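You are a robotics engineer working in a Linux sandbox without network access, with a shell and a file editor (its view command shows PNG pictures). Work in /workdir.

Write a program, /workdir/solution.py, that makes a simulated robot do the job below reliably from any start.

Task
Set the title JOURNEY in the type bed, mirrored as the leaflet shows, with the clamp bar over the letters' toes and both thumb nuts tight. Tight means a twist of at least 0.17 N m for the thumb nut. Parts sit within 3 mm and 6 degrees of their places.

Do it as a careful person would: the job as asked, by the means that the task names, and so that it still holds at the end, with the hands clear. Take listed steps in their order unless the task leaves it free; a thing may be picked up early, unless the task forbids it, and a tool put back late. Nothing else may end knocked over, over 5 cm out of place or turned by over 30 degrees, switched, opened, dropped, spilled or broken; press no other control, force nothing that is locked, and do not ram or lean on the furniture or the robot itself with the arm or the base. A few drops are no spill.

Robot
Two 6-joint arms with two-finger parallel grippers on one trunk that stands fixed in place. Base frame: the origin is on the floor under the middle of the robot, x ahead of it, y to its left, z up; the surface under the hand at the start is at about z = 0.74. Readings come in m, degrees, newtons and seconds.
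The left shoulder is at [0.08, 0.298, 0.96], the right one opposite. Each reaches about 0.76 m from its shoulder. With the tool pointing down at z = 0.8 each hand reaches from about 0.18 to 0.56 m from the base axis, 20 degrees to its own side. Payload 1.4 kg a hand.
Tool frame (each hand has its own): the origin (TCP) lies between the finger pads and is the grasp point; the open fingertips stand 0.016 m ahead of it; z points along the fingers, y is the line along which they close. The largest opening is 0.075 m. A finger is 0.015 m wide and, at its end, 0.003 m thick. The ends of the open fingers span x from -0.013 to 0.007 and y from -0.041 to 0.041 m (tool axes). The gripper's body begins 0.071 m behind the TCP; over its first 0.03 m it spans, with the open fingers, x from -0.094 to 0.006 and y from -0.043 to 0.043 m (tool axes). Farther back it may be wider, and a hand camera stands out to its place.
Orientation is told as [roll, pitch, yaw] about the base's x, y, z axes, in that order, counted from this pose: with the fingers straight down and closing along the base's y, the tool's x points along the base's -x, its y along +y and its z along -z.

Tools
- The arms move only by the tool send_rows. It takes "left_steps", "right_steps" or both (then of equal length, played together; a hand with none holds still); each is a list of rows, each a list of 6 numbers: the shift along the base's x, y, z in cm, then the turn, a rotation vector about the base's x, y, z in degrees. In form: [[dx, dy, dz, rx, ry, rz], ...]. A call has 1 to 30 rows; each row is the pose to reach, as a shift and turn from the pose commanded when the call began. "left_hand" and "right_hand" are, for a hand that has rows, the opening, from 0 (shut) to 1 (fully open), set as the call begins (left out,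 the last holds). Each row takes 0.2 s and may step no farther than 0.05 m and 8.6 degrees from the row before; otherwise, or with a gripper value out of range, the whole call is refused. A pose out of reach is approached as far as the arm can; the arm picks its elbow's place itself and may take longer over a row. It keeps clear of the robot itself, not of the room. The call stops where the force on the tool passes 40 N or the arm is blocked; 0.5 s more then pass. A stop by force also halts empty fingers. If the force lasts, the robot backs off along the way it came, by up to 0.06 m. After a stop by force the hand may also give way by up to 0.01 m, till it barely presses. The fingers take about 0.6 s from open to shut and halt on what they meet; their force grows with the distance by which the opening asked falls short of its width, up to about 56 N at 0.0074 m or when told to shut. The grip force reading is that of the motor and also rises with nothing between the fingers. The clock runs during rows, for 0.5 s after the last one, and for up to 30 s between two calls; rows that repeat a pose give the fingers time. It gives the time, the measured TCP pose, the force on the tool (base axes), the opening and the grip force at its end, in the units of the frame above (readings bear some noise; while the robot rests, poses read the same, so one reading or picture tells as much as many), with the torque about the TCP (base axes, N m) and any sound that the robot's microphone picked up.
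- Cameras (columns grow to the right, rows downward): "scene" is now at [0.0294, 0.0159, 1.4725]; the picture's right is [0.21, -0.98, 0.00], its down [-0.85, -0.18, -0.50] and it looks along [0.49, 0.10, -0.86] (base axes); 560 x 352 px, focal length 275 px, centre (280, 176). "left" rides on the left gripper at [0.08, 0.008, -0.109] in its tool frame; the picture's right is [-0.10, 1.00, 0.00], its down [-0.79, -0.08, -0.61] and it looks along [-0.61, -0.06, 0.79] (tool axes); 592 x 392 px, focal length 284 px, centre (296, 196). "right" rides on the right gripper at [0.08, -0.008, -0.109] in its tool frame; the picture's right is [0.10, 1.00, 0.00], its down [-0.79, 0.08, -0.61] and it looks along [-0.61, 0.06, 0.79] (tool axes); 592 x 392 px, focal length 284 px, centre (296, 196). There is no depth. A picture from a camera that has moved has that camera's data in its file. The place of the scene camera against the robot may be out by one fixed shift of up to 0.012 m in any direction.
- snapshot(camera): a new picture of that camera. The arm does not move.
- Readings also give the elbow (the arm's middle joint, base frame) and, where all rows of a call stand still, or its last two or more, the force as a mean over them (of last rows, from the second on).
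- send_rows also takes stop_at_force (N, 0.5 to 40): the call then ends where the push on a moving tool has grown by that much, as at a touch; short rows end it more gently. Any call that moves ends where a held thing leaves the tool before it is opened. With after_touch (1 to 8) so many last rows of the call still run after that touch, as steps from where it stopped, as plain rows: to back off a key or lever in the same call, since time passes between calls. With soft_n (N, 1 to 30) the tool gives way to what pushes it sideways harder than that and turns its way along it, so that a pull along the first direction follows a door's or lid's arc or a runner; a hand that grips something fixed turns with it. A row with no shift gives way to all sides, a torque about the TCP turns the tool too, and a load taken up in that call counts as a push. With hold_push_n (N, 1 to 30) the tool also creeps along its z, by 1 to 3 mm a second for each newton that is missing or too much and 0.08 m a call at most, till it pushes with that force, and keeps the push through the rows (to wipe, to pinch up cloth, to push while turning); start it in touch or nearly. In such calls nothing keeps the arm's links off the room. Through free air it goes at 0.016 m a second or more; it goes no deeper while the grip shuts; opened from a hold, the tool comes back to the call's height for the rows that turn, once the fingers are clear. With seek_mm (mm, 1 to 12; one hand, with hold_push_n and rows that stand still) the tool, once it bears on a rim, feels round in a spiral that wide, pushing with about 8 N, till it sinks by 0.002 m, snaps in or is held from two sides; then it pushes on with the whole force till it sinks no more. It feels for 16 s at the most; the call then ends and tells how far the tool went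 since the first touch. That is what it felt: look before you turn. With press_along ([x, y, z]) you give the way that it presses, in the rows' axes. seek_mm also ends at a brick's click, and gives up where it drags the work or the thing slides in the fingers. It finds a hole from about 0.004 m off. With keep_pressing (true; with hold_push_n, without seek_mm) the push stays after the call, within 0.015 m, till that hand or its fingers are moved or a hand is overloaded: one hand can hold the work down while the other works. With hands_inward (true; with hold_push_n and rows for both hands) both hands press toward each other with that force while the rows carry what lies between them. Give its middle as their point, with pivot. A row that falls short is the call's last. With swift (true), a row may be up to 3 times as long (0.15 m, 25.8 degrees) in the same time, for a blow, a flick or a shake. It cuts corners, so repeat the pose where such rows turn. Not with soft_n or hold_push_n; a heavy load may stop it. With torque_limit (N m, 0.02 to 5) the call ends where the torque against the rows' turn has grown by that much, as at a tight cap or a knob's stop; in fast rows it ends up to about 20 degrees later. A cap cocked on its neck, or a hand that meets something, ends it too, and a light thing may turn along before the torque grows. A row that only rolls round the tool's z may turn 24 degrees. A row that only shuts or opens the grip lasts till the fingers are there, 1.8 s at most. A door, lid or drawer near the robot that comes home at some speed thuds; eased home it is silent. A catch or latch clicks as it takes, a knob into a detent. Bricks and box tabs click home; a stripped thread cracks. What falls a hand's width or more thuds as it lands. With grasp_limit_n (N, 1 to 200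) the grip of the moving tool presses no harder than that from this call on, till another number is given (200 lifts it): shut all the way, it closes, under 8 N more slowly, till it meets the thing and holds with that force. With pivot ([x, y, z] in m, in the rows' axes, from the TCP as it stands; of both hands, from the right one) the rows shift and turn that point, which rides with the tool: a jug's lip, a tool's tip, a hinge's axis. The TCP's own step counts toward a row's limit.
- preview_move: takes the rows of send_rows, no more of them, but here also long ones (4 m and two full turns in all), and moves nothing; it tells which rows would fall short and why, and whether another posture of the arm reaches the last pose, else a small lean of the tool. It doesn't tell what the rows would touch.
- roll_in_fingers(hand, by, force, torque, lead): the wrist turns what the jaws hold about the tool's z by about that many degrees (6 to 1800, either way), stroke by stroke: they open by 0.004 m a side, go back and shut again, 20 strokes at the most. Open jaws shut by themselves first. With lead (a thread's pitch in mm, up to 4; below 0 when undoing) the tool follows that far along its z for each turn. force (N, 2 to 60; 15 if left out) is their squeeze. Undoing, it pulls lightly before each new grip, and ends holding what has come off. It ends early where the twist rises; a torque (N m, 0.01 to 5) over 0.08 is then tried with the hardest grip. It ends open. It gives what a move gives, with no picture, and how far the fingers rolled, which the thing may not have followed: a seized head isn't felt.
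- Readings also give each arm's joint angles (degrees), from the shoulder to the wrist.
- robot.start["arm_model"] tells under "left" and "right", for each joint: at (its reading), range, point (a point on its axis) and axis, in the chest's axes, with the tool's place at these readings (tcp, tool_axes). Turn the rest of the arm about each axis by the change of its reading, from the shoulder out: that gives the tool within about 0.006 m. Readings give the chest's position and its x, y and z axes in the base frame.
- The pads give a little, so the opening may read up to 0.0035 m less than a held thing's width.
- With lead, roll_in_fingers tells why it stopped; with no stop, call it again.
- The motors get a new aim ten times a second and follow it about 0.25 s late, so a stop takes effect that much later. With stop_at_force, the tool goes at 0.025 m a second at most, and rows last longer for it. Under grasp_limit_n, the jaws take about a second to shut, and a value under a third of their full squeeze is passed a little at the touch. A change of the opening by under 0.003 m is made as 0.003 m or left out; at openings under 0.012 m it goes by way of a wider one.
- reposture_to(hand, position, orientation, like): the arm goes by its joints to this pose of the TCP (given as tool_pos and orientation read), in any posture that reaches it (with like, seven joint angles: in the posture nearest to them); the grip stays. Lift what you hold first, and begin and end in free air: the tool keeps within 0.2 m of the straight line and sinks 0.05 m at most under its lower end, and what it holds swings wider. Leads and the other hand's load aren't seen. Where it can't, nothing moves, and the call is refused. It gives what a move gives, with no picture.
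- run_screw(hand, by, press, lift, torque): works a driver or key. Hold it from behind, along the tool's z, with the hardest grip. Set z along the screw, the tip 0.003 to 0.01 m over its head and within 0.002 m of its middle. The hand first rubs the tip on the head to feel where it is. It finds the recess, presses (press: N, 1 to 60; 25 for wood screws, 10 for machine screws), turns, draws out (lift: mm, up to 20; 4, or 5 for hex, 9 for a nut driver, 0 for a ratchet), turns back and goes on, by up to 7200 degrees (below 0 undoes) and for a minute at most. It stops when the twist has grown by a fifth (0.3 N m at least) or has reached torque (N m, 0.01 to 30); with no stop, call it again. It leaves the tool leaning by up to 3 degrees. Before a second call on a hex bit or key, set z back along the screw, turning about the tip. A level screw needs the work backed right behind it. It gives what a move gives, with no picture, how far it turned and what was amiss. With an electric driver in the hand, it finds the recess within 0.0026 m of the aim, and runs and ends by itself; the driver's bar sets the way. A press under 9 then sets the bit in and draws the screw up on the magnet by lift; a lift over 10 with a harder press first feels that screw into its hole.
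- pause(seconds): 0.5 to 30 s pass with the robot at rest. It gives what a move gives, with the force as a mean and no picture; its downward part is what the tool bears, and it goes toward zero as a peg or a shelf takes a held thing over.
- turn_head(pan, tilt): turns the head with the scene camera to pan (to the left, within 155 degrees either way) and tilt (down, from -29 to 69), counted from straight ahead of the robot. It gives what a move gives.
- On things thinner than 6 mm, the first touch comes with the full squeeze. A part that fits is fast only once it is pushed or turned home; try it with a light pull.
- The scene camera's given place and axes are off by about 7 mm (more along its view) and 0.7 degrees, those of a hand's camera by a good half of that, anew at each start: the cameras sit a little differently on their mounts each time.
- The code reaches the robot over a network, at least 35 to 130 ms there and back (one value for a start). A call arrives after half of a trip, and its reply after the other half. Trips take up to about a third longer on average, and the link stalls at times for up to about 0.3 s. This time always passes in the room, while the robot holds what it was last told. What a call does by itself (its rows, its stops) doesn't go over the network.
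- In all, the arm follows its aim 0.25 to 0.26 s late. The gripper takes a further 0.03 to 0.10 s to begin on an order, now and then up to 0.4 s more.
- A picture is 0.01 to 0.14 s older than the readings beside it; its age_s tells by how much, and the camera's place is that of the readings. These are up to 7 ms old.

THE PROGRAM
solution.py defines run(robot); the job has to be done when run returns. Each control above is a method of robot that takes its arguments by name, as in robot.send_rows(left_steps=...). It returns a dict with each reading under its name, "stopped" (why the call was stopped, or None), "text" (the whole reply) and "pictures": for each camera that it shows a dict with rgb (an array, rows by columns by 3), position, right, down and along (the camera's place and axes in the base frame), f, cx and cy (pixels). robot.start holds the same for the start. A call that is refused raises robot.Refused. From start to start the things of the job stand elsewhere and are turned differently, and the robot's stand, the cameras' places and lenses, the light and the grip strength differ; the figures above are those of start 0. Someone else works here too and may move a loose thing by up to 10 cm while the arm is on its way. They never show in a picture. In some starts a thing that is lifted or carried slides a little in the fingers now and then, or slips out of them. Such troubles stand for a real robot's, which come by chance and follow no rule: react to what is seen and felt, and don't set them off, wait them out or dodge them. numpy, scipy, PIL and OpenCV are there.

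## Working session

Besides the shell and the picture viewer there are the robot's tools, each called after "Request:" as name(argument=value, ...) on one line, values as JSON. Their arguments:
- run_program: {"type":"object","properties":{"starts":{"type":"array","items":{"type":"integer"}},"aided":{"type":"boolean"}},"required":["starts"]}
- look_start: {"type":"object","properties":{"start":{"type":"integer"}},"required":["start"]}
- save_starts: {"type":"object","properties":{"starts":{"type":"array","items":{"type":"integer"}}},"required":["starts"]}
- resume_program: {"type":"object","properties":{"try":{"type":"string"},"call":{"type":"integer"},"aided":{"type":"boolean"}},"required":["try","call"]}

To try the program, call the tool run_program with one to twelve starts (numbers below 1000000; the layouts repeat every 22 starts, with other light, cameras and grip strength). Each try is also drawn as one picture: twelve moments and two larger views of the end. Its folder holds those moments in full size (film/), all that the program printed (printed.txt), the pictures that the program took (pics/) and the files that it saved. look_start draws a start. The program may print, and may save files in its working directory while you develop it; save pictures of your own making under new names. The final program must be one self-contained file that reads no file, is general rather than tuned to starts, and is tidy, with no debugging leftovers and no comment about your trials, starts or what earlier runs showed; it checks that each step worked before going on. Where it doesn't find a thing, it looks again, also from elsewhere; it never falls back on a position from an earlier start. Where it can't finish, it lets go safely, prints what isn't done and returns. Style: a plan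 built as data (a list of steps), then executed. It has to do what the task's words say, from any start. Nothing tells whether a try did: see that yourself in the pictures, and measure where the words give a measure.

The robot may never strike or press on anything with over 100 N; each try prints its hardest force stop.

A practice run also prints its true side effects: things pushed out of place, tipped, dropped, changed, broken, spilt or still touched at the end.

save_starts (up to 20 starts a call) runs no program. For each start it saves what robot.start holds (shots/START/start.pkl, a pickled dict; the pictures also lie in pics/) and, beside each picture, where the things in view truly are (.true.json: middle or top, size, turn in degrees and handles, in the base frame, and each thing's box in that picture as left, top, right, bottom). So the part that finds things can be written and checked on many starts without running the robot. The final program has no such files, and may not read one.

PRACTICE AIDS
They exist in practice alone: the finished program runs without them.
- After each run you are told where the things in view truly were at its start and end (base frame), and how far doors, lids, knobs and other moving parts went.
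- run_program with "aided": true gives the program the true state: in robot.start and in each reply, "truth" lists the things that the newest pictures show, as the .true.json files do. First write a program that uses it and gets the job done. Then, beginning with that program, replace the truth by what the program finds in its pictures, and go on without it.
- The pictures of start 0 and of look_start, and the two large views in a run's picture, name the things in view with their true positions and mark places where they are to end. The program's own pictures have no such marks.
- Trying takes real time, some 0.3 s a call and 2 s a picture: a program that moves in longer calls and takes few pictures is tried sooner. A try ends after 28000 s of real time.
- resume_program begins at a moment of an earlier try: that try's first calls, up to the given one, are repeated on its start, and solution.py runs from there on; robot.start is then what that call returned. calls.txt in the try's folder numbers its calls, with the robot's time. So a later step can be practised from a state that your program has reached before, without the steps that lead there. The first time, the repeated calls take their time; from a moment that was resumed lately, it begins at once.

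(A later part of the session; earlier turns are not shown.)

View /tmp/sheet.png

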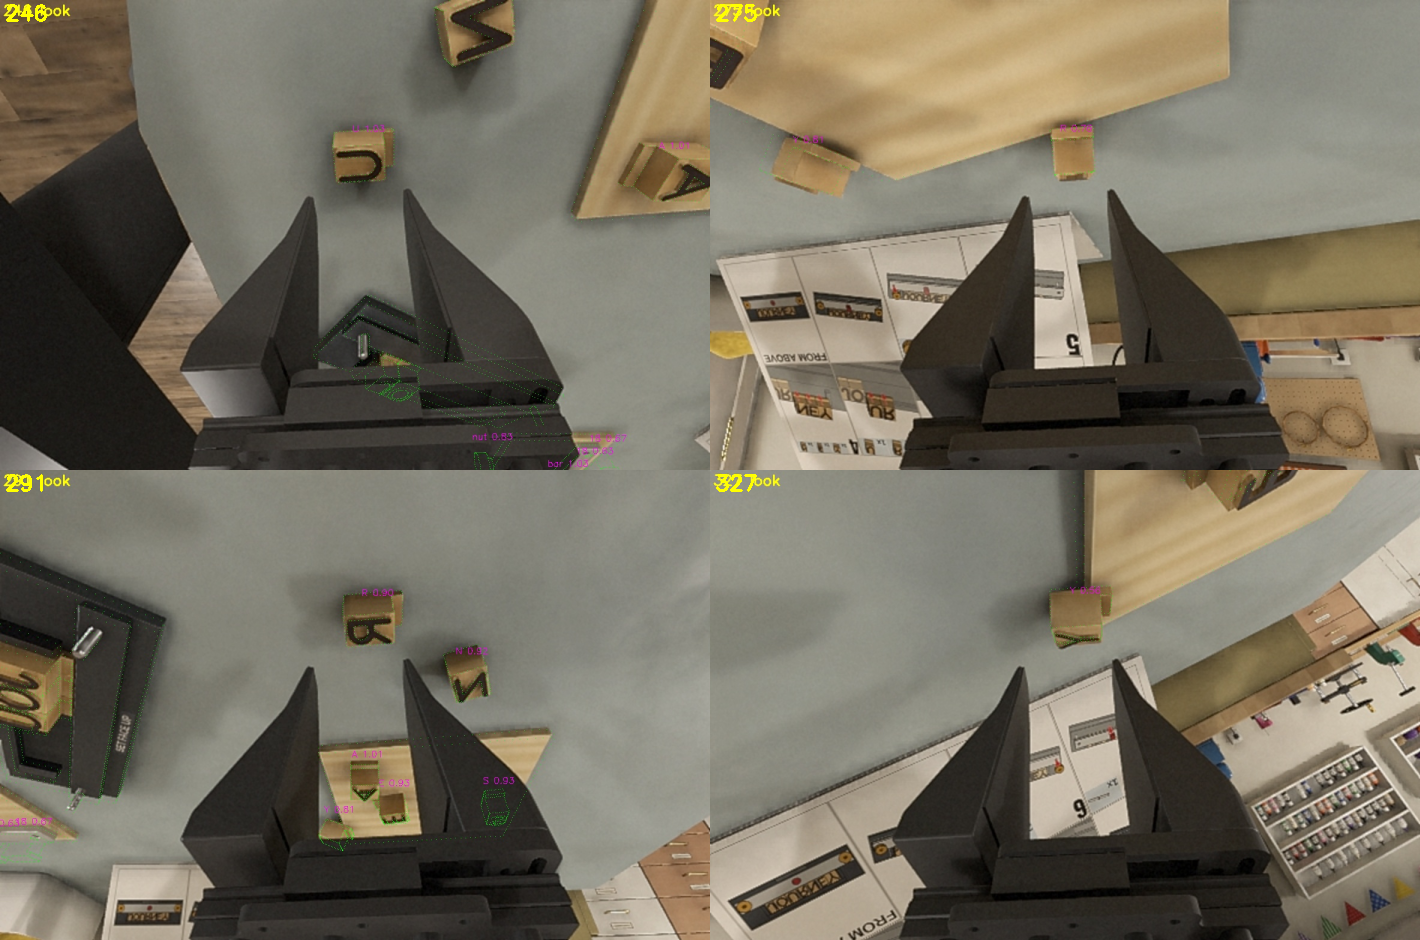

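```bash
cd /workdir && wc -l src/*.py && cat src/a_geometry.py src/b_shapes.py
```

```text
  157 src/a_geometry.py
  325 src/b_shapes.py
  166 src/c_vision.py
  212 src/d_arm.py
   43 src/e_calibration.py
   66 src/f_overview.py
  174 src/g_finding.py
  212 src/h_bench.py
   77 src/i_grips.py
  169 src/j_handling.py
  347 src/k_steps.py
 1948 total
"""Sets the title JOURNEY in the type bed, lays the clamp bar over the toes and tightens both thumb nuts.

Lengths are in mm, angles in degrees, poses are 4 x 4 matrices in the base frame. Things are found by fitting
edge models of them to the pictures; the job itself is the list PLAN at the end of the file.
"""
import collections
import copy
import functools
import itertools
import math
import typing

import cv2
import numpy as np
from scipy import ndimage, optimize, spatial
from scipy.spatial.transform import Rotation

TITLE = "JOURNEY"
TIGHT = 0.17                    # N m
TABLE = 740.0
TRAVEL_HEIGHT = TABLE + 58      # nothing on the hand or in it travels lower than this
SIDES = {"left": 1, "right": -1}


class Trouble(Exception):
    """An attempt at a step went wrong; the step may be tried again."""


# ---------------------------------------------------------------- poses

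def move(x=0.0, y=0.0, z=0.0):
    return np.array([[1.0, 0, 0, x], [0, 1, 0, y], [0, 0, 1, z], [0, 0, 0, 1]])


def rx(angle):
    c, s = math.cos(math.radians(angle)), math.sin(math.radians(angle))
    return np.array([[1, 0, 0, 0], [0, c, -s, 0], [0, s, c, 0], [0, 0, 0, 1]])


def ry(angle):
    c, s = math.cos(math.radians(angle)), math.sin(math.radians(angle))
    return np.array([[c, 0, s, 0], [0, 1, 0, 0], [-s, 0, c, 0], [0, 0, 0, 1]])


def rz(angle):
    c, s = math.cos(math.radians(angle)), math.sin(math.radians(angle))
    return np.array([[c, -s, 0, 0], [s, c, 0, 0], [0, 0, 1, 0], [0, 0, 0, 1]])


def pose(rotation, place=(0, 0, 0)):
    result = move(*place)
    result[:3, :3] = rotation[:3, :3]
    return result


def inv(frame):
    return pose(frame[:3, :3].T, -frame[:3, 3] @ frame[:3, :3])


def at(frame, points):
    return np.asarray(points, float) @ frame[:3, :3].T + frame[:3, 3]


def at_each(frames, points):
    return points @ frames[..., :3, :3].swapaxes(-1, -2) + frames[..., None, :3, 3]


def nudge(frame, change):
    """Turns a pose about its own origin by change[:3] and shifts it by change[3:], both in base axes."""
    return pose(cv2.Rodrigues(np.radians(change[:3]))[0] @ frame[:3, :3], frame[:3, 3] + change[3:])


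def apart(a, b):
    """The change that nudges b into a."""
    return np.r_[Rotation.from_matrix(a[:3, :3] @ b[:3, :3].T).as_rotvec(degrees=True), a[:3, 3] - b[:3, 3]]


def between(a, b, step):
    """Poses along the straight way from a to b, each no more than a row's turn and this step from the last."""
    change = apart(b, a)
    count = max(1, math.ceil(max(length(change[:3]) / 8, length(change[3:]) / step)))
    return [nudge(a, change * (i + 1) / count) for i in range(count)]


def length(vectors):
    return np.linalg.norm(vectors, axis=-1)


def unit(vectors):
    vectors = np.asarray(vectors, float)
    return vectors / np.maximum(length(vectors), 1e-12)[..., None]


def angle_between(a, b):
    return np.degrees(np.arccos(np.clip(unit(a) @ unit(b), -1, 1)))


def tilt(frame):
    return math.degrees(math.acos(max(-1.0, min(1.0, frame[2, 2]))))


def heading(frame):
    return math.degrees(math.atan2(frame[1, 0], frame[0, 0]))


def level(frame, height):
    """The same pose, lying flat at this height."""
    return move(*frame[:2, 3], height) @ rz(heading(frame))


def lean(toward, angle):
    return rz(toward) @ ry(angle) @ rz(-toward)


def belief(degrees, millimetres):
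    """The information matrix of a pose that is known this well."""
    return np.diag(np.r_[np.broadcast_to(degrees, 3), np.broadcast_to(millimetres, 3)] ** -2.0)


def disc(radius, step, heights=(0,)):
    ticks = np.arange(-(radius // step), radius // step + 1) * step
    points = np.stack(np.meshgrid(ticks, ticks, heights, indexing="ij"), -1).reshape(-1, 3)
    return points[length(points[:, :2]) <= radius * 1.05]


# ---------------------------------------------------------------- the arms' joints

DOWN = np.diag([-1.0, 1, -1, 1])
JOINT_LOW = np.array([-145.0, -85, 28, -86, 5, -116])       # a little inside the joints' ranges
JOINT_HIGH = np.array([170.0, 115, 152, 86, 175, 116])


def forward(side, q):
    s = SIDES[side]
    return (move(60, 300 * s, 960) @ rz(-s * q[0]) @ move(20) @ ry(q[1]) @ move(z=264) @ ry(q[2] - 90)
            @ move(245, 0, 60) @ ry(q[3] - 90) @ move(z=-74) @ rx(s * (q[4] - 90)) @ rz(s * q[5])
            @ move(-44, 0, -166.3) @ DOWN)


def inverse(side, tools):
    """Joint angles for one tool pose or many; beyond the reach the elbow comes out straighter than it can be."""
    s = SIDES[side]
    x, y, z = np.moveaxis(tools[..., :3, :] @ (-44, 0, -166.3, 1) - (60, 300 * s, 960), -1, 0)
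    azimuth = np.arctan2(y, x)
    hand = np.moveaxis(tools @ DOWN, (-2, -1), (0, 1))
    ahead = np.cos(azimuth) * hand[0] + np.sin(azimuth) * hand[1]
    across = np.cos(azimuth) * hand[1] - np.sin(azimuth) * hand[0]
    pitch = np.arctan2(ahead[2], hand[2, 2])
    out, up = np.hypot(x, y) - 20 + 74 * np.sin(pitch), z + 74 * np.cos(pitch)
    upper, fore = 264.0, math.hypot(245, 60)
    bend = np.arccos(np.clip((out ** 2 + up ** 2 - upper ** 2 - fore ** 2) / (2 * upper * fore), -1, 1))
    shoulder = np.arctan2(out, up) - np.arctan2(fore * np.sin(bend), upper + fore * np.cos(bend))
    elbow = bend + math.atan2(60, 245)
    return np.degrees(np.stack([-s * azimuth, shoulder, elbow, pitch + np.pi - shoulder - elbow,
                                np.pi / 2 - s * np.arcsin(np.clip(across[2], -1, 1)),
                                s * np.arctan2(across[0], across[1])], -1))

# ---------------------------------------------------------------- models of the things

class Shape:
    """Edge points for the cameras, and boxes and upright cylinders that hide edges and keep the hand off."""

    def __init__(self, step):
        self.step = step
        self.points, self.tangents, self.outward, self.corners = (np.zeros((0, 3)) for _ in range(4))
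        self.boxes, self.cylinders = [], []
        self.marks = []

    def middle(self):
        return (self.corners.min(0) + self.corners.max(0)) / 2

    def radius(self):
        return length(self.corners - self.middle).max()

    def edge(self, points, tangents, outward):
        self.points = np.r_[self.points, points]
        self.tangents = np.r_[self.tangents, np.broadcast_to(unit(tangents), points.shape)]
        self.outward = np.r_[self.outward, np.broadcast_to(unit(outward), points.shape)]

    def line(self, a, b, outward):
        span = np.subtract(b, a)
        count = max(2, round(length(span) / self.step))
        self.edge(a + np.outer((np.arange(count) + 0.5) / count, span), span, outward)

    def ring(self, middle, radius, up, out=1):
        turns = np.linspace(0, 2 * np.pi, max(12, round(2 * np.pi * radius / min(self.step, 2.5))), endpoint=False)
        rays = np.c_[np.cos(turns), np.sin(turns), 0 * turns]
        self.edge(middle + radius * rays, np.cross((0, 0, 1), rays), rays * out + (0, 0, up))

    def prism(self, outline, axis, low, high, foot=-1):
        """The edges of an anticlockwise outline drawn out along an axis; foot=1 if it stands on another part."""
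        def place(point, along):
            return np.roll([along, *point], axis)
        outline = np.array(outline, float)
        spans = np.roll(outline, -1, 0) - outline
        normals = unit(np.c_[spans[:, 1], -spans[:, 0]])
        for point, span, normal, before in zip(outline, spans, normals, np.roll(normals, 1, 0)):
            self.line(place(point, high), place(point + span, high), place(normal, 1))
            self.line(place(point, low), place(point + span, low), place(normal, foot))
            self.line(place(point, low), place(point, high), place(normal + before, 0))

    def box(self, low, high):
        self.boxes.append(np.sort([low, high], 0).astype(float))
        self.corners = np.r_[self.corners, list(itertools.product(*zip(low, high)))]

    def slab(self, x, y, z, foot=-1):
        self.prism([(x[0], y[0]), (x[1], y[0]), (x[1], y[1]), (x[0], y[1])], 2, *z, foot)
        self.box(*zip(x, y, z))

    def cylinder(self, x, y, radius, low, high):
        self.cylinders.append((x, y, radius, low, high))
        turns = np.linspace(0, 2 * np.pi, 16, endpoint=False)
        self.corners = np.r_[self.corners, [(x + radius * np.cos(t), y + radius * np.sin(t), z)
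                                            for t in turns for z in (low, high)]]

    def distance(self, points):
        """How far points lie outside the solid; below zero inside it."""
        gaps = [np.abs(points - box.mean(0)) - (box[1] - box[0]) / 2 for box in self.boxes]
        gaps += [np.stack([length(points[..., :2] - (x, y)) - radius,
                           np.abs(points[..., 2] - (low + high) / 2) - (high - low) / 2], -1)
                 for x, y, radius, low, high in self.cylinders]
        return np.min([length(np.maximum(gap, 0)) + np.minimum(gap.max(-1), 0) for gap in gaps], 0)

    def hides(self, points, eye):
        sight = eye - points
        sight[np.abs(sight) < 1e-9] = 1e-9
        hidden = np.zeros(len(points), bool)
        for box in self.boxes:
            ends = (box[:, None] - points) / sight
            hidden |= np.maximum(ends.min(0).max(1), 0) < ends.max(0).min(1)
        for x, y, radius, low, high in self.cylinders:
            off = points[:, :2] - (x, y)
            a, b = (sight[:, :2] ** 2).sum(1), (off * sight[:, :2]).sum(1)
            root = np.sqrt(np.maximum(b * b - a * ((off ** 2).sum(1) - radius ** 2), 0))
            ends = (np.array([[low], [high]]) - points[:, 2]) / sight[:, 2]
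            enters = np.maximum(np.maximum((-b - root) / a, ends.min(0)), 0)
            hidden |= enters < np.minimum((root - b) / a, ends.max(0))
        return hidden

    def mark_facing(self, eye):
        return next((mark for mark in self.marks if mark.side * unit(eye - mark.grid.mean(0))[2] > 0.3), None)

    def seen_from(self, eye):
        """The edge points that show from there, the cylinders' outlines among them, and their tangents."""
        parts = [(self.points, self.tangents, self.outward)]
        for x, y, radius, low, high in self.cylinders:
            heights = np.linspace(low, high, 2 + round((high - low) / 2))[1:-1]
            spread = math.acos(min(1.0, radius / max(length(eye[:2] - (x, y)), 1e-6)))
            for turn in math.atan2(eye[1] - y, eye[0] - x) + np.array([-spread, spread]):
                out = np.tile((math.cos(turn), math.sin(turn), 0), (len(heights), 1))
                parts.append((radius * out + (x, y, 0) + np.outer(heights, (0, 0, 1)), out * 0 + (0, 0, 1), out))
        points, tangents, outward = map(np.vstack, zip(*parts))
        shown = ~self.hides(points + 0.05 * outward, eye)
        if mark := self.mark_facing(eye):
            return np.r_[points[shown], mark.points], np.r_[tangents[shown], mark.tangents]
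        return points[shown], tangents[shown]


def arc(x, y, a, b, start, end, count=9):
    turns = np.radians(np.linspace(start, end, count))
    return list(zip(x + a * np.cos(turns), y + b * np.sin(turns)))


# A letter's frame: origin under the middle of its body, y from toe to head, the mirrored glyph on top.
BODY, FACE, HALF_DEPTH, TOE, TOE_HEIGHT, STROKE = 20.5, 23.0, 13.0, 6.0, 4.6, 1.72
WIDTHS = dict(J=16, O=22, U=20, R=20, N=22, E=18, Y=24, A=24, S=18)
STROKES = dict(
    J=[[(1, 1)] + arc(0, -0.37, 1, 0.63, 0, -169)],
    O=[arc(0, 0, 1, 1, 0, 360, 21)],
    U=[[(-1, 1)] + arc(0, -0.35, 1, 0.65, 180, 360) + [(1, 1)]],
    R=[[(-1, -1), (-1, 1)] + arc(0.02, 0.455, 0.84, 0.545, 90, -90) + [(-1, -0.09)], [(-0.08, -0.09), (1, -1)]],
    N=[[(-1, -1), (-1, 1), (1, -1), (1, 1)]],
    E=[[(1, 1), (-1, 1), (-1, -1), (1, -1)], [(-1, 0), (0.5, 0)]],
    Y=[[(-1, 1), (0, -0.1), (1, 1)], [(0, -0.1), (0, -1)]],
    A=[[(-1, -1), (0, 1), (1, -1)], [(-0.7, -0.4), (0.7, -0.4)]],
    S=[arc(0, 0.5, 1, 0.5, 23, 270) + arc(0, -0.5, 1, 0.5, 90, -159)[1:]])


class Glyph:
    """The outline of a letter's mirrored strokes, and a grid over its face that tells where the ink is."""
    side = 1

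    def __init__(self, name):
        half = WIDTHS[name] / 2
        lines = [np.array(stroke) * (3.27 - half, 9.63) for stroke in STROKES[name]]
        self.segments = [pair for line in lines for pair in zip(line, line[1:])]
        rim = []
        for a, b in self.segments:
            along, count = unit(b - a), max(1, round(length(b - a) / 1.8))
            across = np.array([-along[1], along[0]])
            rim += [(a + (b - a) * (i + 0.5) / count + k * STROKE * across, along)
                    for i in range(count) for k in (-1, 1)]
            rim += [(a - STROKE * along, across), (b + STROKE * along, across)]
        points, tangents = map(np.array, zip(*rim))
        outer = self.off_stroke(points) > -0.15
        self.points, self.tangents = np.insert(points[outer], 2, FACE, 1), np.insert(tangents[outer], 2, 0, 1)
        self.grid = np.array(list(itertools.product(np.arange(1 - half, half), np.arange(-12, 13), [FACE])))
        self.ink = self.inked(self.grid[:, :2])

    def off_stroke(self, points):
        return np.min([length(points - a - np.clip((points - a) @ (b - a) / length(b - a) ** 2, 0, 1)[:, None]
                              * (b - a)) for a, b in self.segments], 0) - STROKE

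    def inked(self, points):
        return np.clip(0.5 - self.off_stroke(points), 0, 1)


class Hole:
    """The dark mouth of a nut's bore on its upper or lower side, told in the same way as a glyph."""

    def __init__(self, side, height):
        rim = Shape(2)
        rim.ring((0, 0, height), BORE_RADIUS, side)
        self.side, self.points, self.tangents = side, rim.points, rim.tangents
        self.grid = disc(5.6, 0.8, [height])
        self.ink = np.clip(BORE_RADIUS + 0.5 - length(self.grid[:, :2]), 0, 1)


def letter_shape(width, name=None):
    shape, tip = Shape(2), -HALF_DEPTH - TOE
    shape.prism([(tip, 0), (HALF_DEPTH, 0), (HALF_DEPTH, BODY), (-HALF_DEPTH, BODY), (-HALF_DEPTH, TOE_HEIGHT),
                 (tip, TOE_HEIGHT)], 0, -width / 2, width / 2)
    shape.box((-width / 2, -HALF_DEPTH, 0), (width / 2, HALF_DEPTH, BODY))
    shape.box((-width / 2, tip, 0), (width / 2, -HALF_DEPTH, TOE_HEIGHT))
    shape.corners = np.r_[shape.corners, [(x * (width / 2 - 2), y * 11, FACE) for x in (-1, 1) for y in (-1, 1)]]
    shape.marks = [Glyph(name)] if name else []
    return shape


# The bed's frame: origin on the table under its middle, x toward the first letter, y toward the rear fence.
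FEET, FLOOR, LEDGE_TOP, FENCE_TOP, STUD_TOP = 2.1, 12.0, 17.0, 21.9, 36.0
POCKET_END, REAR, REAR_BACK, STUD_X, STUD_Y = 73.0, 28.1, 35.85, 101.3, -14.27
BAR_THICKNESS, KNOB_RADIUS, KNOB_TOP = 7.7, 7.8, 28.9
NUT_RADIUS, HUB_RADIUS, BORE_RADIUS, HUB_HEIGHT, NUT_HEIGHT = 12.5, 6.6, 3.05, 6.0, 18.0
BOARD_THICKNESS = 8.0


def bed_shape():
    shape, inner, outer = Shape(4), POCKET_END, 79.7
    shape.slab((-117, 117), (-42, 42), (FEET, FLOOR))
    shape.slab((-115.3, 115.3), (-29.1, -5.6), (FLOOR, LEDGE_TOP), 1)
    shape.prism([(-outer, 3.1), (-inner, 3.1), (-inner, REAR), (inner, REAR), (inner, 3.1), (outer, 3.1),
                 (outer, REAR_BACK), (-outer, REAR_BACK)], 2, FLOOR, FENCE_TOP, 1)
    shape.box((-outer, REAR, FLOOR), (outer, REAR_BACK, FENCE_TOP))
    for k in (-1, 1):
        shape.box((k * inner, 3.1, FLOOR), (k * outer, REAR, FENCE_TOP))
        shape.cylinder(k * STUD_X, STUD_Y, 3, LEDGE_TOP, STUD_TOP - 1)
        shape.ring((k * STUD_X, STUD_Y, LEDGE_TOP), 3, 1)
    return shape


def bar_shape():
    shape = Shape(4)
    shape.slab((-113, 113), (-13.7, 13.7), (0, BAR_THICKNESS))
    shape.cylinder(0, 0, KNOB_RADIUS, BAR_THICKNESS, KNOB_TOP)
    for height in (BAR_THICKNESS, KNOB_TOP):
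        shape.ring((0, 0, height), KNOB_RADIUS, 1)
    for k in (-1, 1):
        shape.ring((k * STUD_X, 0, BAR_THICKNESS), 3.5, 1, -1)
    return shape


def nut_shape():
    shape = Shape(2)
    for radius, low, high in ((NUT_RADIUS, HUB_HEIGHT, NUT_HEIGHT), (HUB_RADIUS, 0, HUB_HEIGHT)):
        shape.cylinder(0, 0, radius, low, high)
        shape.ring((0, 0, low), radius, -1)
        shape.ring((0, 0, high), radius, 1)
    shape.marks = [Hole(1, NUT_HEIGHT), Hole(-1, 0)]
    return shape


def board_shape(long, wide):
    shape = Shape(6)
    shape.slab((-long / 2, long / 2), (-wide / 2, wide / 2), (0, BOARD_THICKNESS))
    return shape


BOARDS = {"letter board": (190, 200), "clamp board": (245, 130)}
UNREAD = {f"letter {width} wide": width for width in sorted(set(WIDTHS.values()))}
SHAPES = {"bed": bed_shape(), "bar": bar_shape(), "nut": nut_shape(),
          **{name: board_shape(*size) for name, size in BOARDS.items()},
          **{name: letter_shape(width, name) for name, width in WIDTHS.items()},
          **{name: letter_shape(width) for name, width in UNREAD.items()}}
LETTERS = {**WIDTHS, **UNREAD}

# The ways in which things can lie on a flat top, upright first.
RESTS = {"nut": [rx(0), ry(90), ry(48), ry(180)], "bar": [rx(0), rx(103), rx(-103)],
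         **dict.fromkeys(LETTERS, [rx(0), ry(90), ry(-90), rx(-90), rx(110), rx(180)])}


class Thing:
    def __init__(self, name, frame, score=0.0, evidence=0.0):
        self.name, self.pose, self.score, self.evidence = name, frame, score, evidence

    @property
    def shape(self):
        return SHAPES[self.name]

    @property
    def middle(self):
        return at(self.pose, self.shape.middle)

    def distance(self, points):
        return self.shape.distance(at(inv(self.pose), points))

    def alike_poses(self):
        """All the poses in which the thing would look the same."""
        return [self.pose @ rz(spin) for spin in range(0, 360, {"nut": 10, "bar": 180}.get(self.name, 360))]

    def hides(self, points, eye):
        return self.shape.hides(at(inv(self.pose), points + 2 * unit(eye - points)), at(inv(self.pose), eye))


def floor_at(points, flat_things):
    """The height of the table, or of the flat things on it, under these points."""
    heights = np.full(np.shape(points)[:-1], TABLE)
    for thing in flat_things:
        local = at(inv(thing.pose), points)[..., :2]
        for low, high in thing.shape.boxes:
            over = ((local > low[:2]) & (local < high[:2])).all(-1)
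            heights = np.where(over, np.maximum(heights, thing.pose[2, 3] + high[2]), heights)
    return heights


def resting(shape, rotation, place, height):
    """The pose of a shape so turned, with its middle over a place and its lowest point at a height."""
    middle = at(pose(rotation), shape.middle)
    return pose(rotation, (*(place[:2] - middle[:2]), height - at(pose(rotation), shape.corners)[:, 2].min()))


# ---------------------------------------------------------------- the hand, in its tool frame

TIP, FULL_GAP = 16.0, 75.0
MOUNTS = {"left": move(80.3, 7.6, -109) @ rz(95.61) @ rx(-37.755),
          "right": move(80, -7.9, -109.6) @ rz(84.42) @ rx(-37.755)}


def finger_section(z):
    """A finger's back and front edge along x, and its thickness, at this place along the tool."""
    return (-7 - 0.82 * (TIP - z), np.interp(z, (-12, TIP), (7.3, 6)),
            np.interp(z, (-57, -40, -12, TIP), (25, 18.1, 6.8, 2.75)))


def finger_corners(gap, sign, heights):
    return [(x, sign * (gap / 2 + y), z) for z in heights for back, front, thick in [finger_section(z)]
            for x, y in ((back, 0), (front, 0), (front, thick), (back, min(thick, 5)))]


def fingers_shape():
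    """The edges of the fully open fingers that their own camera sees."""
    shape = Shape(2.5)
    for k in (-1, 1):
        inner = k * FULL_GAP / 2
        fronts = [(front, inner + k * thick, z) for z in (TIP, -12, -40) for _, front, thick in [finger_section(z)]]
        pad = [(6, inner, TIP), (-7, inner, TIP), (finger_section(-20)[0], inner + k, -20)]
        for a, b in itertools.chain(zip(fronts, fronts[1:]), zip(pad, pad[1:]), [(fronts[0], pad[0])]):
            shape.line(a, b, (0, 0, 1))
    return shape


def shut_hand():
    """Points all over the shut fingers, the gripper's body, the wrist and the camera, and the side they open to."""
    points = []
    for z in (16, 13, 10, 7, 4, 0, -6, -14, -24, -36, -50):
        back, front, thick = finger_section(z)
        points += [(x, k * y, z, k) for k in (-1, 1) for y in (0, thick)
                   for x in np.linspace(back, front, 4 if z == TIP or z < 4 else 2)]
    points += [(x, y, -52, np.sign(y) * (abs(y) > 20)) for x in (-96, -72, -48, -20, 7) for y in (-27, -18, 0, 18, 27)]
    points += [(x, y, z, 0) for x, z in ((-96, -100), (-85, -170), (-5, -170)) for y in (-45, 0, 45)]
    points += [(x, y, z, 0) for x, z in ((97, -96), (111, -114), (80, -140)) for y in (-29, -10, 10, 29)]
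    return np.array(points, float)[:, :3], np.outer(np.array(points)[:, 3], (0, 0.5, 0))


HAND, HAND_OPENING = shut_hand()


def hand_points(tools, gaps=FULL_GAP):
    return at_each(tools, HAND + np.asarray(gaps)[..., None, None] * HAND_OPENING)
```

```bash
cd /workdir && cat src/c_vision.py src/d_arm.py
```

```text
# ---------------------------------------------------------------- fitting models to a picture

def sample(image, pixels, how=cv2.INTER_LINEAR):
    pixels = np.asarray(pixels, np.float32)
    if pixels.size == 0:
        return np.zeros(pixels.shape[:-1] + image.shape[2:], image.dtype)
    values = cv2.remap(image, pixels.reshape(len(pixels), -1, 2), None, how)
    return values.reshape(pixels.shape[:-1] + image.shape[2:])


class View:
    """A picture, the pose of its camera, and a mask of the pixels that nothing known covers."""

    def __init__(self, picture, camera):
        self.picture, self.camera, self.eye = picture, camera, camera[:3, 3]
        self.f, self.centre = picture["f"], np.array([picture["cx"], picture["cy"]]) - 0.5
        self.colour = cv2.GaussianBlur(np.asarray(picture["rgb"], np.float32) + 25, (0, 0), 0.7)
        self.free = np.pad(np.ones(np.subtract(self.colour.shape[:2], 4), np.uint8), 2)
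        self.screens = []

    def pixels(self, points):
        local = (points - self.eye) @ self.camera[:3, :3]
        return local[..., :2] / np.maximum(local[..., 2:], 1) * self.f + self.centre

    def on_plane(self, pixel, height):
        ray = self.camera[:3, :3] @ np.r_[(pixel - self.centre) / self.f, 1]
        return self.eye + ray * (height - self.eye[2]) / min(ray[2], -1e-3)

    def shows(self, points):
        return sample(self.free, self.pixels(points), cv2.INTER_NEAREST) > 0

    def has(self, place, radius):
        """Whether all round a place is in view, near enough and from steeply enough above."""
        ring = place + radius * np.array([(1, 0, 0), (-1, 0, 0), (0, 1, 0), (0, -1, 0)])
        return self.shows(ring).all() and unit(self.eye - place)[2] > 0.55 and length(self.eye - place) < 340

    def cover(self, points, rim=2):
        hull = cv2.convexHull(np.clip(np.round(self.pixels(points)), -3000, 3000).astype(np.int32))
        cv2.fillConvexPoly(self.free, hull, 0)
        cv2.polylines(self.free, [hull], True, 0, 2 * rim)

    def without(self, things):
        """The same view with these things masked out."""
        other = View(self.picture, self.camera)
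        other.free = self.free.copy()
        for thing in things:
            for part in np.split(thing.shape.corners, [8]) if thing.name == "bar" else [thing.shape.corners]:
                other.cover(at(thing.pose, part))
        return other

    def behind(self, things):
        """The same view, in which models lose the edges that these things hide."""
        other = copy.copy(self)
        other.screens, other.edge_maps = things, self.edge_maps
        return other

    def warmth(self):
        """About 0 on the table and on ink, 0.5 on wood, 1 on brass."""
        return np.log(self.colour[..., 0] / self.colour[..., 2])

    def edge_maps(self):
        """For eight directions, how near each pixel lies to an edge that runs across that direction."""
        dx, dy = (cv2.Sobel(np.log(self.colour), -1, *order, scale=1 / 8) for order in ((1, 0), (0, 1)))
        xx, xy, yy = (dx * dx).sum(2), (dx * dy).sum(2), (dy * dy).sum(2)
        strength = (xx + yy) / (xx + yy + 0.06 ** 2) * cv2.erode(self.free, np.ones((3, 3)))
        maps = []
        for turn in np.arange(8) * np.pi / 8:
            c, s = math.cos(turn), math.sin(turn)
            share = (xx * c * c + 2 * xy * c * s + yy * s * s) / (xx + yy + 1e-9)
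            near = cv2.blur(cv2.dilate((strength * share ** 6).astype(np.float32), np.ones((3, 3))), (5, 5))
            maps.append(np.where(self.free, near, 0.2))
        return np.array(maps)

    def edges_of(self, shape, frame):
        points, tangents = shape.seen_from(at(inv(frame), self.eye))
        points, tangents = at(frame, points), tangents @ frame[:3, :3].T
        shown = ~np.any([thing.hides(points, self.eye) for thing in self.screens], 0)
        return (points[shown], tangents[shown]) if self.screens and shown.any() else (points, tangents)

    def probe(self, points, tangents, reach):
        """For model edge points: their normals in the picture, the way to the best edge there, and its weight."""
        pixels = self.pixels(points)
        along = unit(self.pixels(points + 0.1 * tangents) - pixels)
        normals = np.c_[-along[:, 1], along[:, 0]]
        steps = np.arange(-math.ceil(2.2 * reach) - 1, math.ceil(2.2 * reach) + 1.01, 0.5)
        rungs = pixels[:, None] + steps[None, :, None] * normals[:, None]
        profile = sum(sample(self.colour, rungs + k * along[:, None]) for k in (-1.3, 0, 1.3)) / 3
        slope = length(profile[:, 2:] - profile[:, :-2]) * sample(self.free, rungs[:, 1:-1], cv2.INTER_NEAREST)
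        before, here, after = slope[:, :-2], slope[:, 1:-1], slope[:, 2:]
        peak = (here > before) & (here >= after) & (before > 0) & (after > 0)
        offsets = steps[2:-2] + peak * 0.25 * (before - after) / np.minimum(before - 2 * here + after, -1e-6)
        contrast = (here / np.maximum(profile[:, 2:-2].mean(2), 1)) ** 2
        weights = peak * contrast / (contrast + 0.06 ** 2) * np.exp(-0.5 * (offsets / reach) ** 2)
        best = np.arange(len(points)), weights.argmax(1)
        return normals, offsets[best], weights[best]

    def fit(self, shape, frame, trust, reaches=(3, 2, 2, 1.5, 1, 1), expected=None):
        """Pulls a model onto the picture's edges; trust tells how firmly it is held near the expected pose."""
        expected = frame if expected is None else expected
        for reach in reaches:
            points, tangents = self.edges_of(shape, frame)
            shown = self.shows(points)
            if shown.sum() < 12:
                return Fit(frame, 0.0, 0.0, 0.0, trust)
            points = points[shown]
            normals, offsets, weights = self.probe(points, tangents[shown], reach)
            local = (points - self.eye) @ self.camera[:3, :3]
            pull = np.c_[normals, -(normals * local[:, :2]).sum(1) / local[:, 2]] * self.f / local[:, 2:]
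            pull = pull @ self.camera[:3, :3].T
            jacobian = np.c_[np.radians(np.cross(points - frame[:3, 3], pull)), pull]
            drift, misfit = trust @ apart(frame, expected), 0
            for _ in range(3):
                weighted = jacobian.T * (weights / (0.7 * reach) ** 2 / (1 + (misfit / (0.5 * reach)) ** 2))
                change = np.linalg.solve(weighted @ jacobian + trust, weighted @ offsets - drift)
                misfit = offsets - jacobian @ change
            frame = nudge(frame, change)
        hits = self.pixels(points) + offsets[:, None] * normals
        shares = 5 / np.exp(-spatial.distance.cdist(hits, hits, "sqeuclidean") / 8).sum(1)
        return Fit(frame, np.average(weights, weights=shares), (weights - 0.4) @ shares, shown.mean(),
                   weighted @ jacobian)

    def scan(self, shape, frame, shifts, most=120):
        """The shift that lays a model best on the picture's edges: the shifted pose and a rough score."""
        points, tangents = self.edges_of(shape, frame)
        along = self.pixels(points + 0.1 * tangents) - self.pixels(points)
        bins = np.round(np.arctan2(along[:, 1], along[:, 0]) / np.pi * 8 + 4).astype(int) % 8
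        rarity = np.bincount(bins, minlength=8)[bins] ** -0.5
        chosen = np.searchsorted(np.cumsum(rarity) / rarity.sum(), (np.arange(most) + 0.5) / most)
        axes = self.camera[:3, :3]
        x, y, z = (((points[chosen] - self.eye) @ axes).T[:, None].astype(np.float32)
                   + (shifts @ axes).T[..., None].astype(np.float32))
        scale = np.float32(self.f) / np.maximum(z, 1)
        height, width = self.free.shape
        columns = np.clip(x * scale + np.float32(self.centre[0] + 0.5), 0, width - 1).astype(np.int32)
        rows = np.clip(y * scale + np.float32(self.centre[1] + 0.5), 0, height - 1).astype(np.int32)
        scores = self.edge_maps.take((bins[chosen] * height + rows) * width + columns).mean(1)
        return move(*shifts[scores.argmax()]) @ frame, scores.max()

    def search(self, shape, frames, shifts, trust, keep, reaches=(4, 3, 2, 2, 1.5, 1, 1)):
        """Scans every guess and fits the most promising ones; the best fit comes first."""
        rough = sorted((self.scan(shape, frame, shifts) for frame in frames), key=lambda pair: -pair[1])
        return ranked(self.fit(shape, frame, trust, reaches) for frame, _ in rough[:keep])

    def ink_match(self, mark, frame):
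        """How well the pattern of dark and pale agrees with a glyph or a hole, from -1 to 1."""
        points = at(frame, mark.grid)
        shown = self.shows(points)
        if shown.mean() < 0.6:
            return 0.0
        colour = sample(self.colour, self.pixels(points[shown]))
        return float(np.nan_to_num(np.corrcoef(mark.ink[shown], colour[:, 2] - 1.5 * colour[:, 0])[0, 1]))


class Fit(typing.NamedTuple):
    pose: np.ndarray
    score: float            # how well the model's edges lie on the picture's, from 0 to 1
    evidence: float         # pixels of edge explained, less those expected in vain; tells rival fits apart
    shown: float
    information: np.ndarray


def ranked(fits):
    return sorted(fits, key=lambda fit: -fit.evidence)

# ---------------------------------------------------------------- an arm

GRIP_FORCE = 25
OPENING = 11.0          # how much wider than a thing the fingers open
STANDOFF = 45.0         # from this far back the hand's camera has a thing in full view
GAZE = np.array([-math.sin(math.radians(20)), 0, math.cos(math.radians(20))])   # a ray well clear of the fingers


def squeeze(room, ample):
    """What it costs to have only so much room: nothing where it is ample, inf where there is none."""
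    return np.where(room > 0, 3.5 * np.maximum(0, 1 - room / ample) ** 2, np.inf)


class Arm:
    """Takes and gives true poses; read and aim are what the motors read and were last told."""

    def __init__(self, robot, side):
        self.robot, self.side = robot, side
        self.zero = np.zeros(6)
        self.mount, self.mount_score = MOUNTS[side], 0.6
        self.load = None
        self.barred = []        # poses that the arm was kept from
        self.take(robot.start)
        self.aim = self.read

    def take(self, reply):
        turn = Rotation.from_euler("xyz", reply[f"{self.side}_orientation"], degrees=True).as_matrix()
        self.read = pose(turn, 1000 * np.array(reply[f"{self.side}_tool_pos"])) @ DOWN
        self.gap = 1000 * reply[f"{self.side}_finger_gap"]
        self.reply = reply

    def true(self, read):
        return forward(self.side, inverse(self.side, read) + self.zero)

    def told(self, tool):
        return forward(self.side, inverse(self.side, tool) - self.zero)

    @property
    def tool(self):
        return self.true(self.read)

    def slack(self, tools):
        """By how many degrees the tightest joint is inside its range at these poses."""
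        joints = inverse(self.side, tools) - self.zero
        return np.minimum(joints - JOINT_LOW, JOINT_HIGH - joints).min(-1)

    def ahead_of_body(self, tools):
        """How far the hand at these poses is ahead of the robot's base, over which the hand's camera can pass."""
        near = move(240, 100 * SIDES[self.side], 780) @ DOWN
        points = hand_points(tools) + (self.told(near) - near)[:3, 3]
        over = np.maximum(points[..., 2] - 820, 0) * np.where(HAND[:, 0] > 50, 2, 0.5)
        return (points[..., 0] + over).min(-1) - 180

    def strain(self, tools):
        """What it costs to work at these poses: little near the vertical with room to spare, inf out of reach."""
        slack = np.minimum(self.slack(tools), self.slack(move(z=45) @ tools))
        costs = squeeze(slack, 20) + np.where(tools[..., 2, 2] < -0.55, 3 * (1 + tools[..., 2, 2]), np.inf)
        for tool in self.barred:
            costs += 5 * (np.abs(tools - tool)[..., :3, :] < (0.3, 0.3, 0.2, 30)).all((-2, -1))
        return costs

    def outward(self, place):
        return math.degrees(math.atan2(place[1] - 300 * SIDES[self.side], place[0] - 60))

    def rows(self, aims):
        return {f"{self.side}_steps": [[*change[3:] / 10, *change[:3]]
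                                       for change in (apart(aim, self.aim) for aim in aims)]}

    def send(self, aims, gap=None, give=28, **options):
        """Plays the aims as rows; the hand may end as far as give from the last. False if a torque limit ends them."""
        if gap is not None:
            options[f"{self.side}_hand"] = min(1.0, gap / FULL_GAP)
        while aims:
            count = 30 if all(length(apart(aim, self.aim)[:3]) < 90 for aim in aims[:30]) else 15
            part, aims = aims[:count], aims[count:]
            self.take(self.robot.send_rows(**self.rows(part), **options))
            self.aim, stop = part[-1], self.reply["stopped"]
            if stop or f"{self.side} hand out of reach" in self.reply["text"]:
                self.aim, stop = self.read, stop or "out of reach"
            elif length(apart(self.read, self.aim)[3:]) > give:
                stop = "it fell short"
            if stop and "torque grew" in stop:
                return False
            if stop:
                self.barred.append(self.true(part[-1]))
                raise Trouble(f"the {self.side} arm was held up ({stop})")
        return True

    def follow(self, tools, step=40, **options):
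        aims = [self.aim]
        for tool in tools:
            aims += between(aims[-1], self.told(tool), step)
        return self.send(aims[1:] + aims[-1:], **options)

    def raised(self, tool, ahead=-np.inf, arch=0.0):
        """The same pose, moved up and ahead as far as the hand and its load need to travel."""
        heights = hand_points(tool)[:, 2]
        if self.load:
            heights = np.r_[heights, at(tool @ self.load.pose, self.load.shape.corners)[:, 2]]
        lifts = [move(z=max(0, TRAVEL_HEIGHT + extra - heights.min())) for extra in (arch, arch / 2, 0)]
        tool = next((lift for lift in lifts if self.slack(lift @ tool) > 0), lifts[-1]) @ tool
        return move(max(0, ahead - self.ahead_of_body(tool))) @ tool

    def travel(self, goal, **options):
        """Goes by the joints in a low arch, starting and stopping gently, and keeps clear of the robot's body."""
        ends = [self.raised(tool) for tool in (self.true(self.aim), goal)]
        first, last = (inverse(self.side, tool) for tool in ends)
        fronts = [min(25, self.ahead_of_body(tool)) for tool in ends]
        trial = [forward(self.side, q) for q in np.linspace(first, last, 9)]
        steps = 8 * np.array([apart(a, b) for a, b in zip(trial, trial[1:])])
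        count = 3 + int(max(length(steps[:, :3]).max() / 7, length(steps[:, 3:]).max() / (24 if self.load else 32),
                            np.abs(last - first)[:3].max() / 5))
        paces = np.minimum(np.arange(count + 1), np.arange(count + 1, 0, -1)).clip(0, 3)
        arch = min(25, length(ends[0][:3, 3] - ends[1][:3, 3]) / 6)
        self.follow([self.raised(forward(self.side, first + share * (last - first)), np.interp(share, (0, 1), fronts),
                                 arch * min(1, 6 * share, 6 - 6 * share))
                     for share in paces.cumsum() / paces.sum()], **options)
        if length(apart(self.told(goal), self.aim)[3:]) > 1:
            self.follow([goal], 15)

    def shift(self, change, step=6, **options):
        aims = between(self.aim, nudge(self.aim, change), step)
        self.send(aims + aims[-1:], **options)

    def reach(self, goal, within=1.0, tries=5, step=6):
        """Goes straight to a pose nearby, aiming past it by as much as the soft joints lag."""
        for _ in range(tries):
            miss = apart(self.told(goal), self.read)
            if length(miss[3:] * (1, 1, 0.7)) < within and length(miss[:3]) < within:
                return
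            self.shift(miss * (1 if length(miss[3:]) > 5 else 0.7), step)

    def dab(self, aim, lift):
        """Lifts the hand and lowers it to this aim, always from one side, so that the joints' friction repeats."""
        above = move(z=lift) @ aim
        aside = move(*at(rz(self.outward(aim[:3, 3])), (0, 7, 0))) @ above
        self.send([move(z=above[2, 3] - self.aim[2, 3]) @ self.aim, aside, above, above] + between(above, aim, 4) + [aim])

    def ease(self, press=0.0):
        """Aims the hand at where it is, or just below, so that it won't spring away when it lets go."""
        self.send(between(self.aim, move(z=-press) @ self.read, 15), give=np.inf)

    def drag(self, shift):
        """Slides what the fingers hold over the table, easing it up a little; stops short where it sticks."""
        start, way = self.read, unit(shift)
        for _ in range(8 + int(length(shift) / 10)):
            done = (self.read - start)[:3, 3] @ way
            change = 0.8 * apart(move(*way * min(done + 20, length(shift) + 3) + (0, 0, 2)) @ start, self.read)
            aim = nudge(self.aim, change)
            if (done > length(shift) - 5 or length(apart(aim, self.read)[3:]) > 90
                    or self.slack(self.true(aim)) < 0 or self.ahead_of_body(self.true(aim)) < -5):
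                break
            self.shift(change, give=np.inf)
        self.ease(2)
        return (self.read - start)[:3, 3]

    def rest(self):
        self.take(self.robot.pause(seconds=0.5))

    def shut(self, width, force=GRIP_FORCE):
        self.send([self.aim] * 3, gap=0, grasp_limit_n=force)
        if not width - 4.5 < self.gap < width + 3.5:
            raise Trouble(f"the {self.side} fingers shut to {self.gap:.0f} mm on something {width:.0f} mm wide")

    def loosen(self):
        self.load = None
        self.send([self.aim] * 3, gap=self.gap + OPENING)

    def back_off(self):
        self.follow([self.tool @ move(z=-STANDOFF)], 15)

    def let_go(self):
        self.loosen()
        self.back_off()

    def twist(self, angle):
        """Turns the hand a little about its fingers' length; gives the torque against that turn, in N m."""
        self.send([self.aim @ rz(angle)] * 3)
        return -self.read[:3, 2] @ self.reply[f"{self.side}_torque"]

    def view(self):
        """A picture from the hand's camera, with the gripper masked out."""
        tool = self.tool
        view = View(self.robot.snapshot(camera=self.side)["pictures"][self.side], tool @ self.mount)
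        for sign, heights in itertools.product((-1, 1), ((TIP, -12), (-12, -57))):
            view.cover(at(tool, finger_corners(self.gap, sign, heights)))
        view.cover(at(tool, list(itertools.product((-90, 7), (-62, 62), (-58, -72)))))
        return view

    def place_camera(self, picture):
        """Learns from the fully open fingers in a picture where the camera sits on the hand."""
        view, fingers = View(picture, MOUNTS[self.side]), fingers_shape()
        guess, _ = view.scan(fingers, move(), disc(12, 1.5, np.arange(-16.5, 17, 1.5)), 60)
        fit = view.fit(fingers, guess, belief(0.25, 5), expected=move())
        if fit.score > self.mount_score:
            self.mount, self.mount_score = inv(fit.pose) @ MOUNTS[self.side], fit.score

    def viewpoints(self, target, distance):
        """Poses in reach from which the camera has the target at this distance, above the fingers."""
        back = move(*-self.mount[:3, 3] - distance * GAZE)
        tools = [move(*target) @ lean(self.outward(target), -away) @ rz(turn) @ DOWN @ ry(nod) @ back
                 for away in (0, 15, 30, -15) for nod in (0, 20) for turn in range(0, 360, 20)]
        tools = np.array(tools)
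        clear = (hand_points(tools)[..., 2].min(1) > TRAVEL_HEIGHT) & (self.ahead_of_body(tools) > 20)
        return tools[clear & (self.slack(tools) > 5)]

    def park(self):
        sign = SIDES[self.side]
        spot = move(220, 530 * sign, 950) @ rz(50 * sign) @ DOWN
        if length(apart(self.read, spot)[3:]) > 60:
            self.travel(self.true(spot))
```

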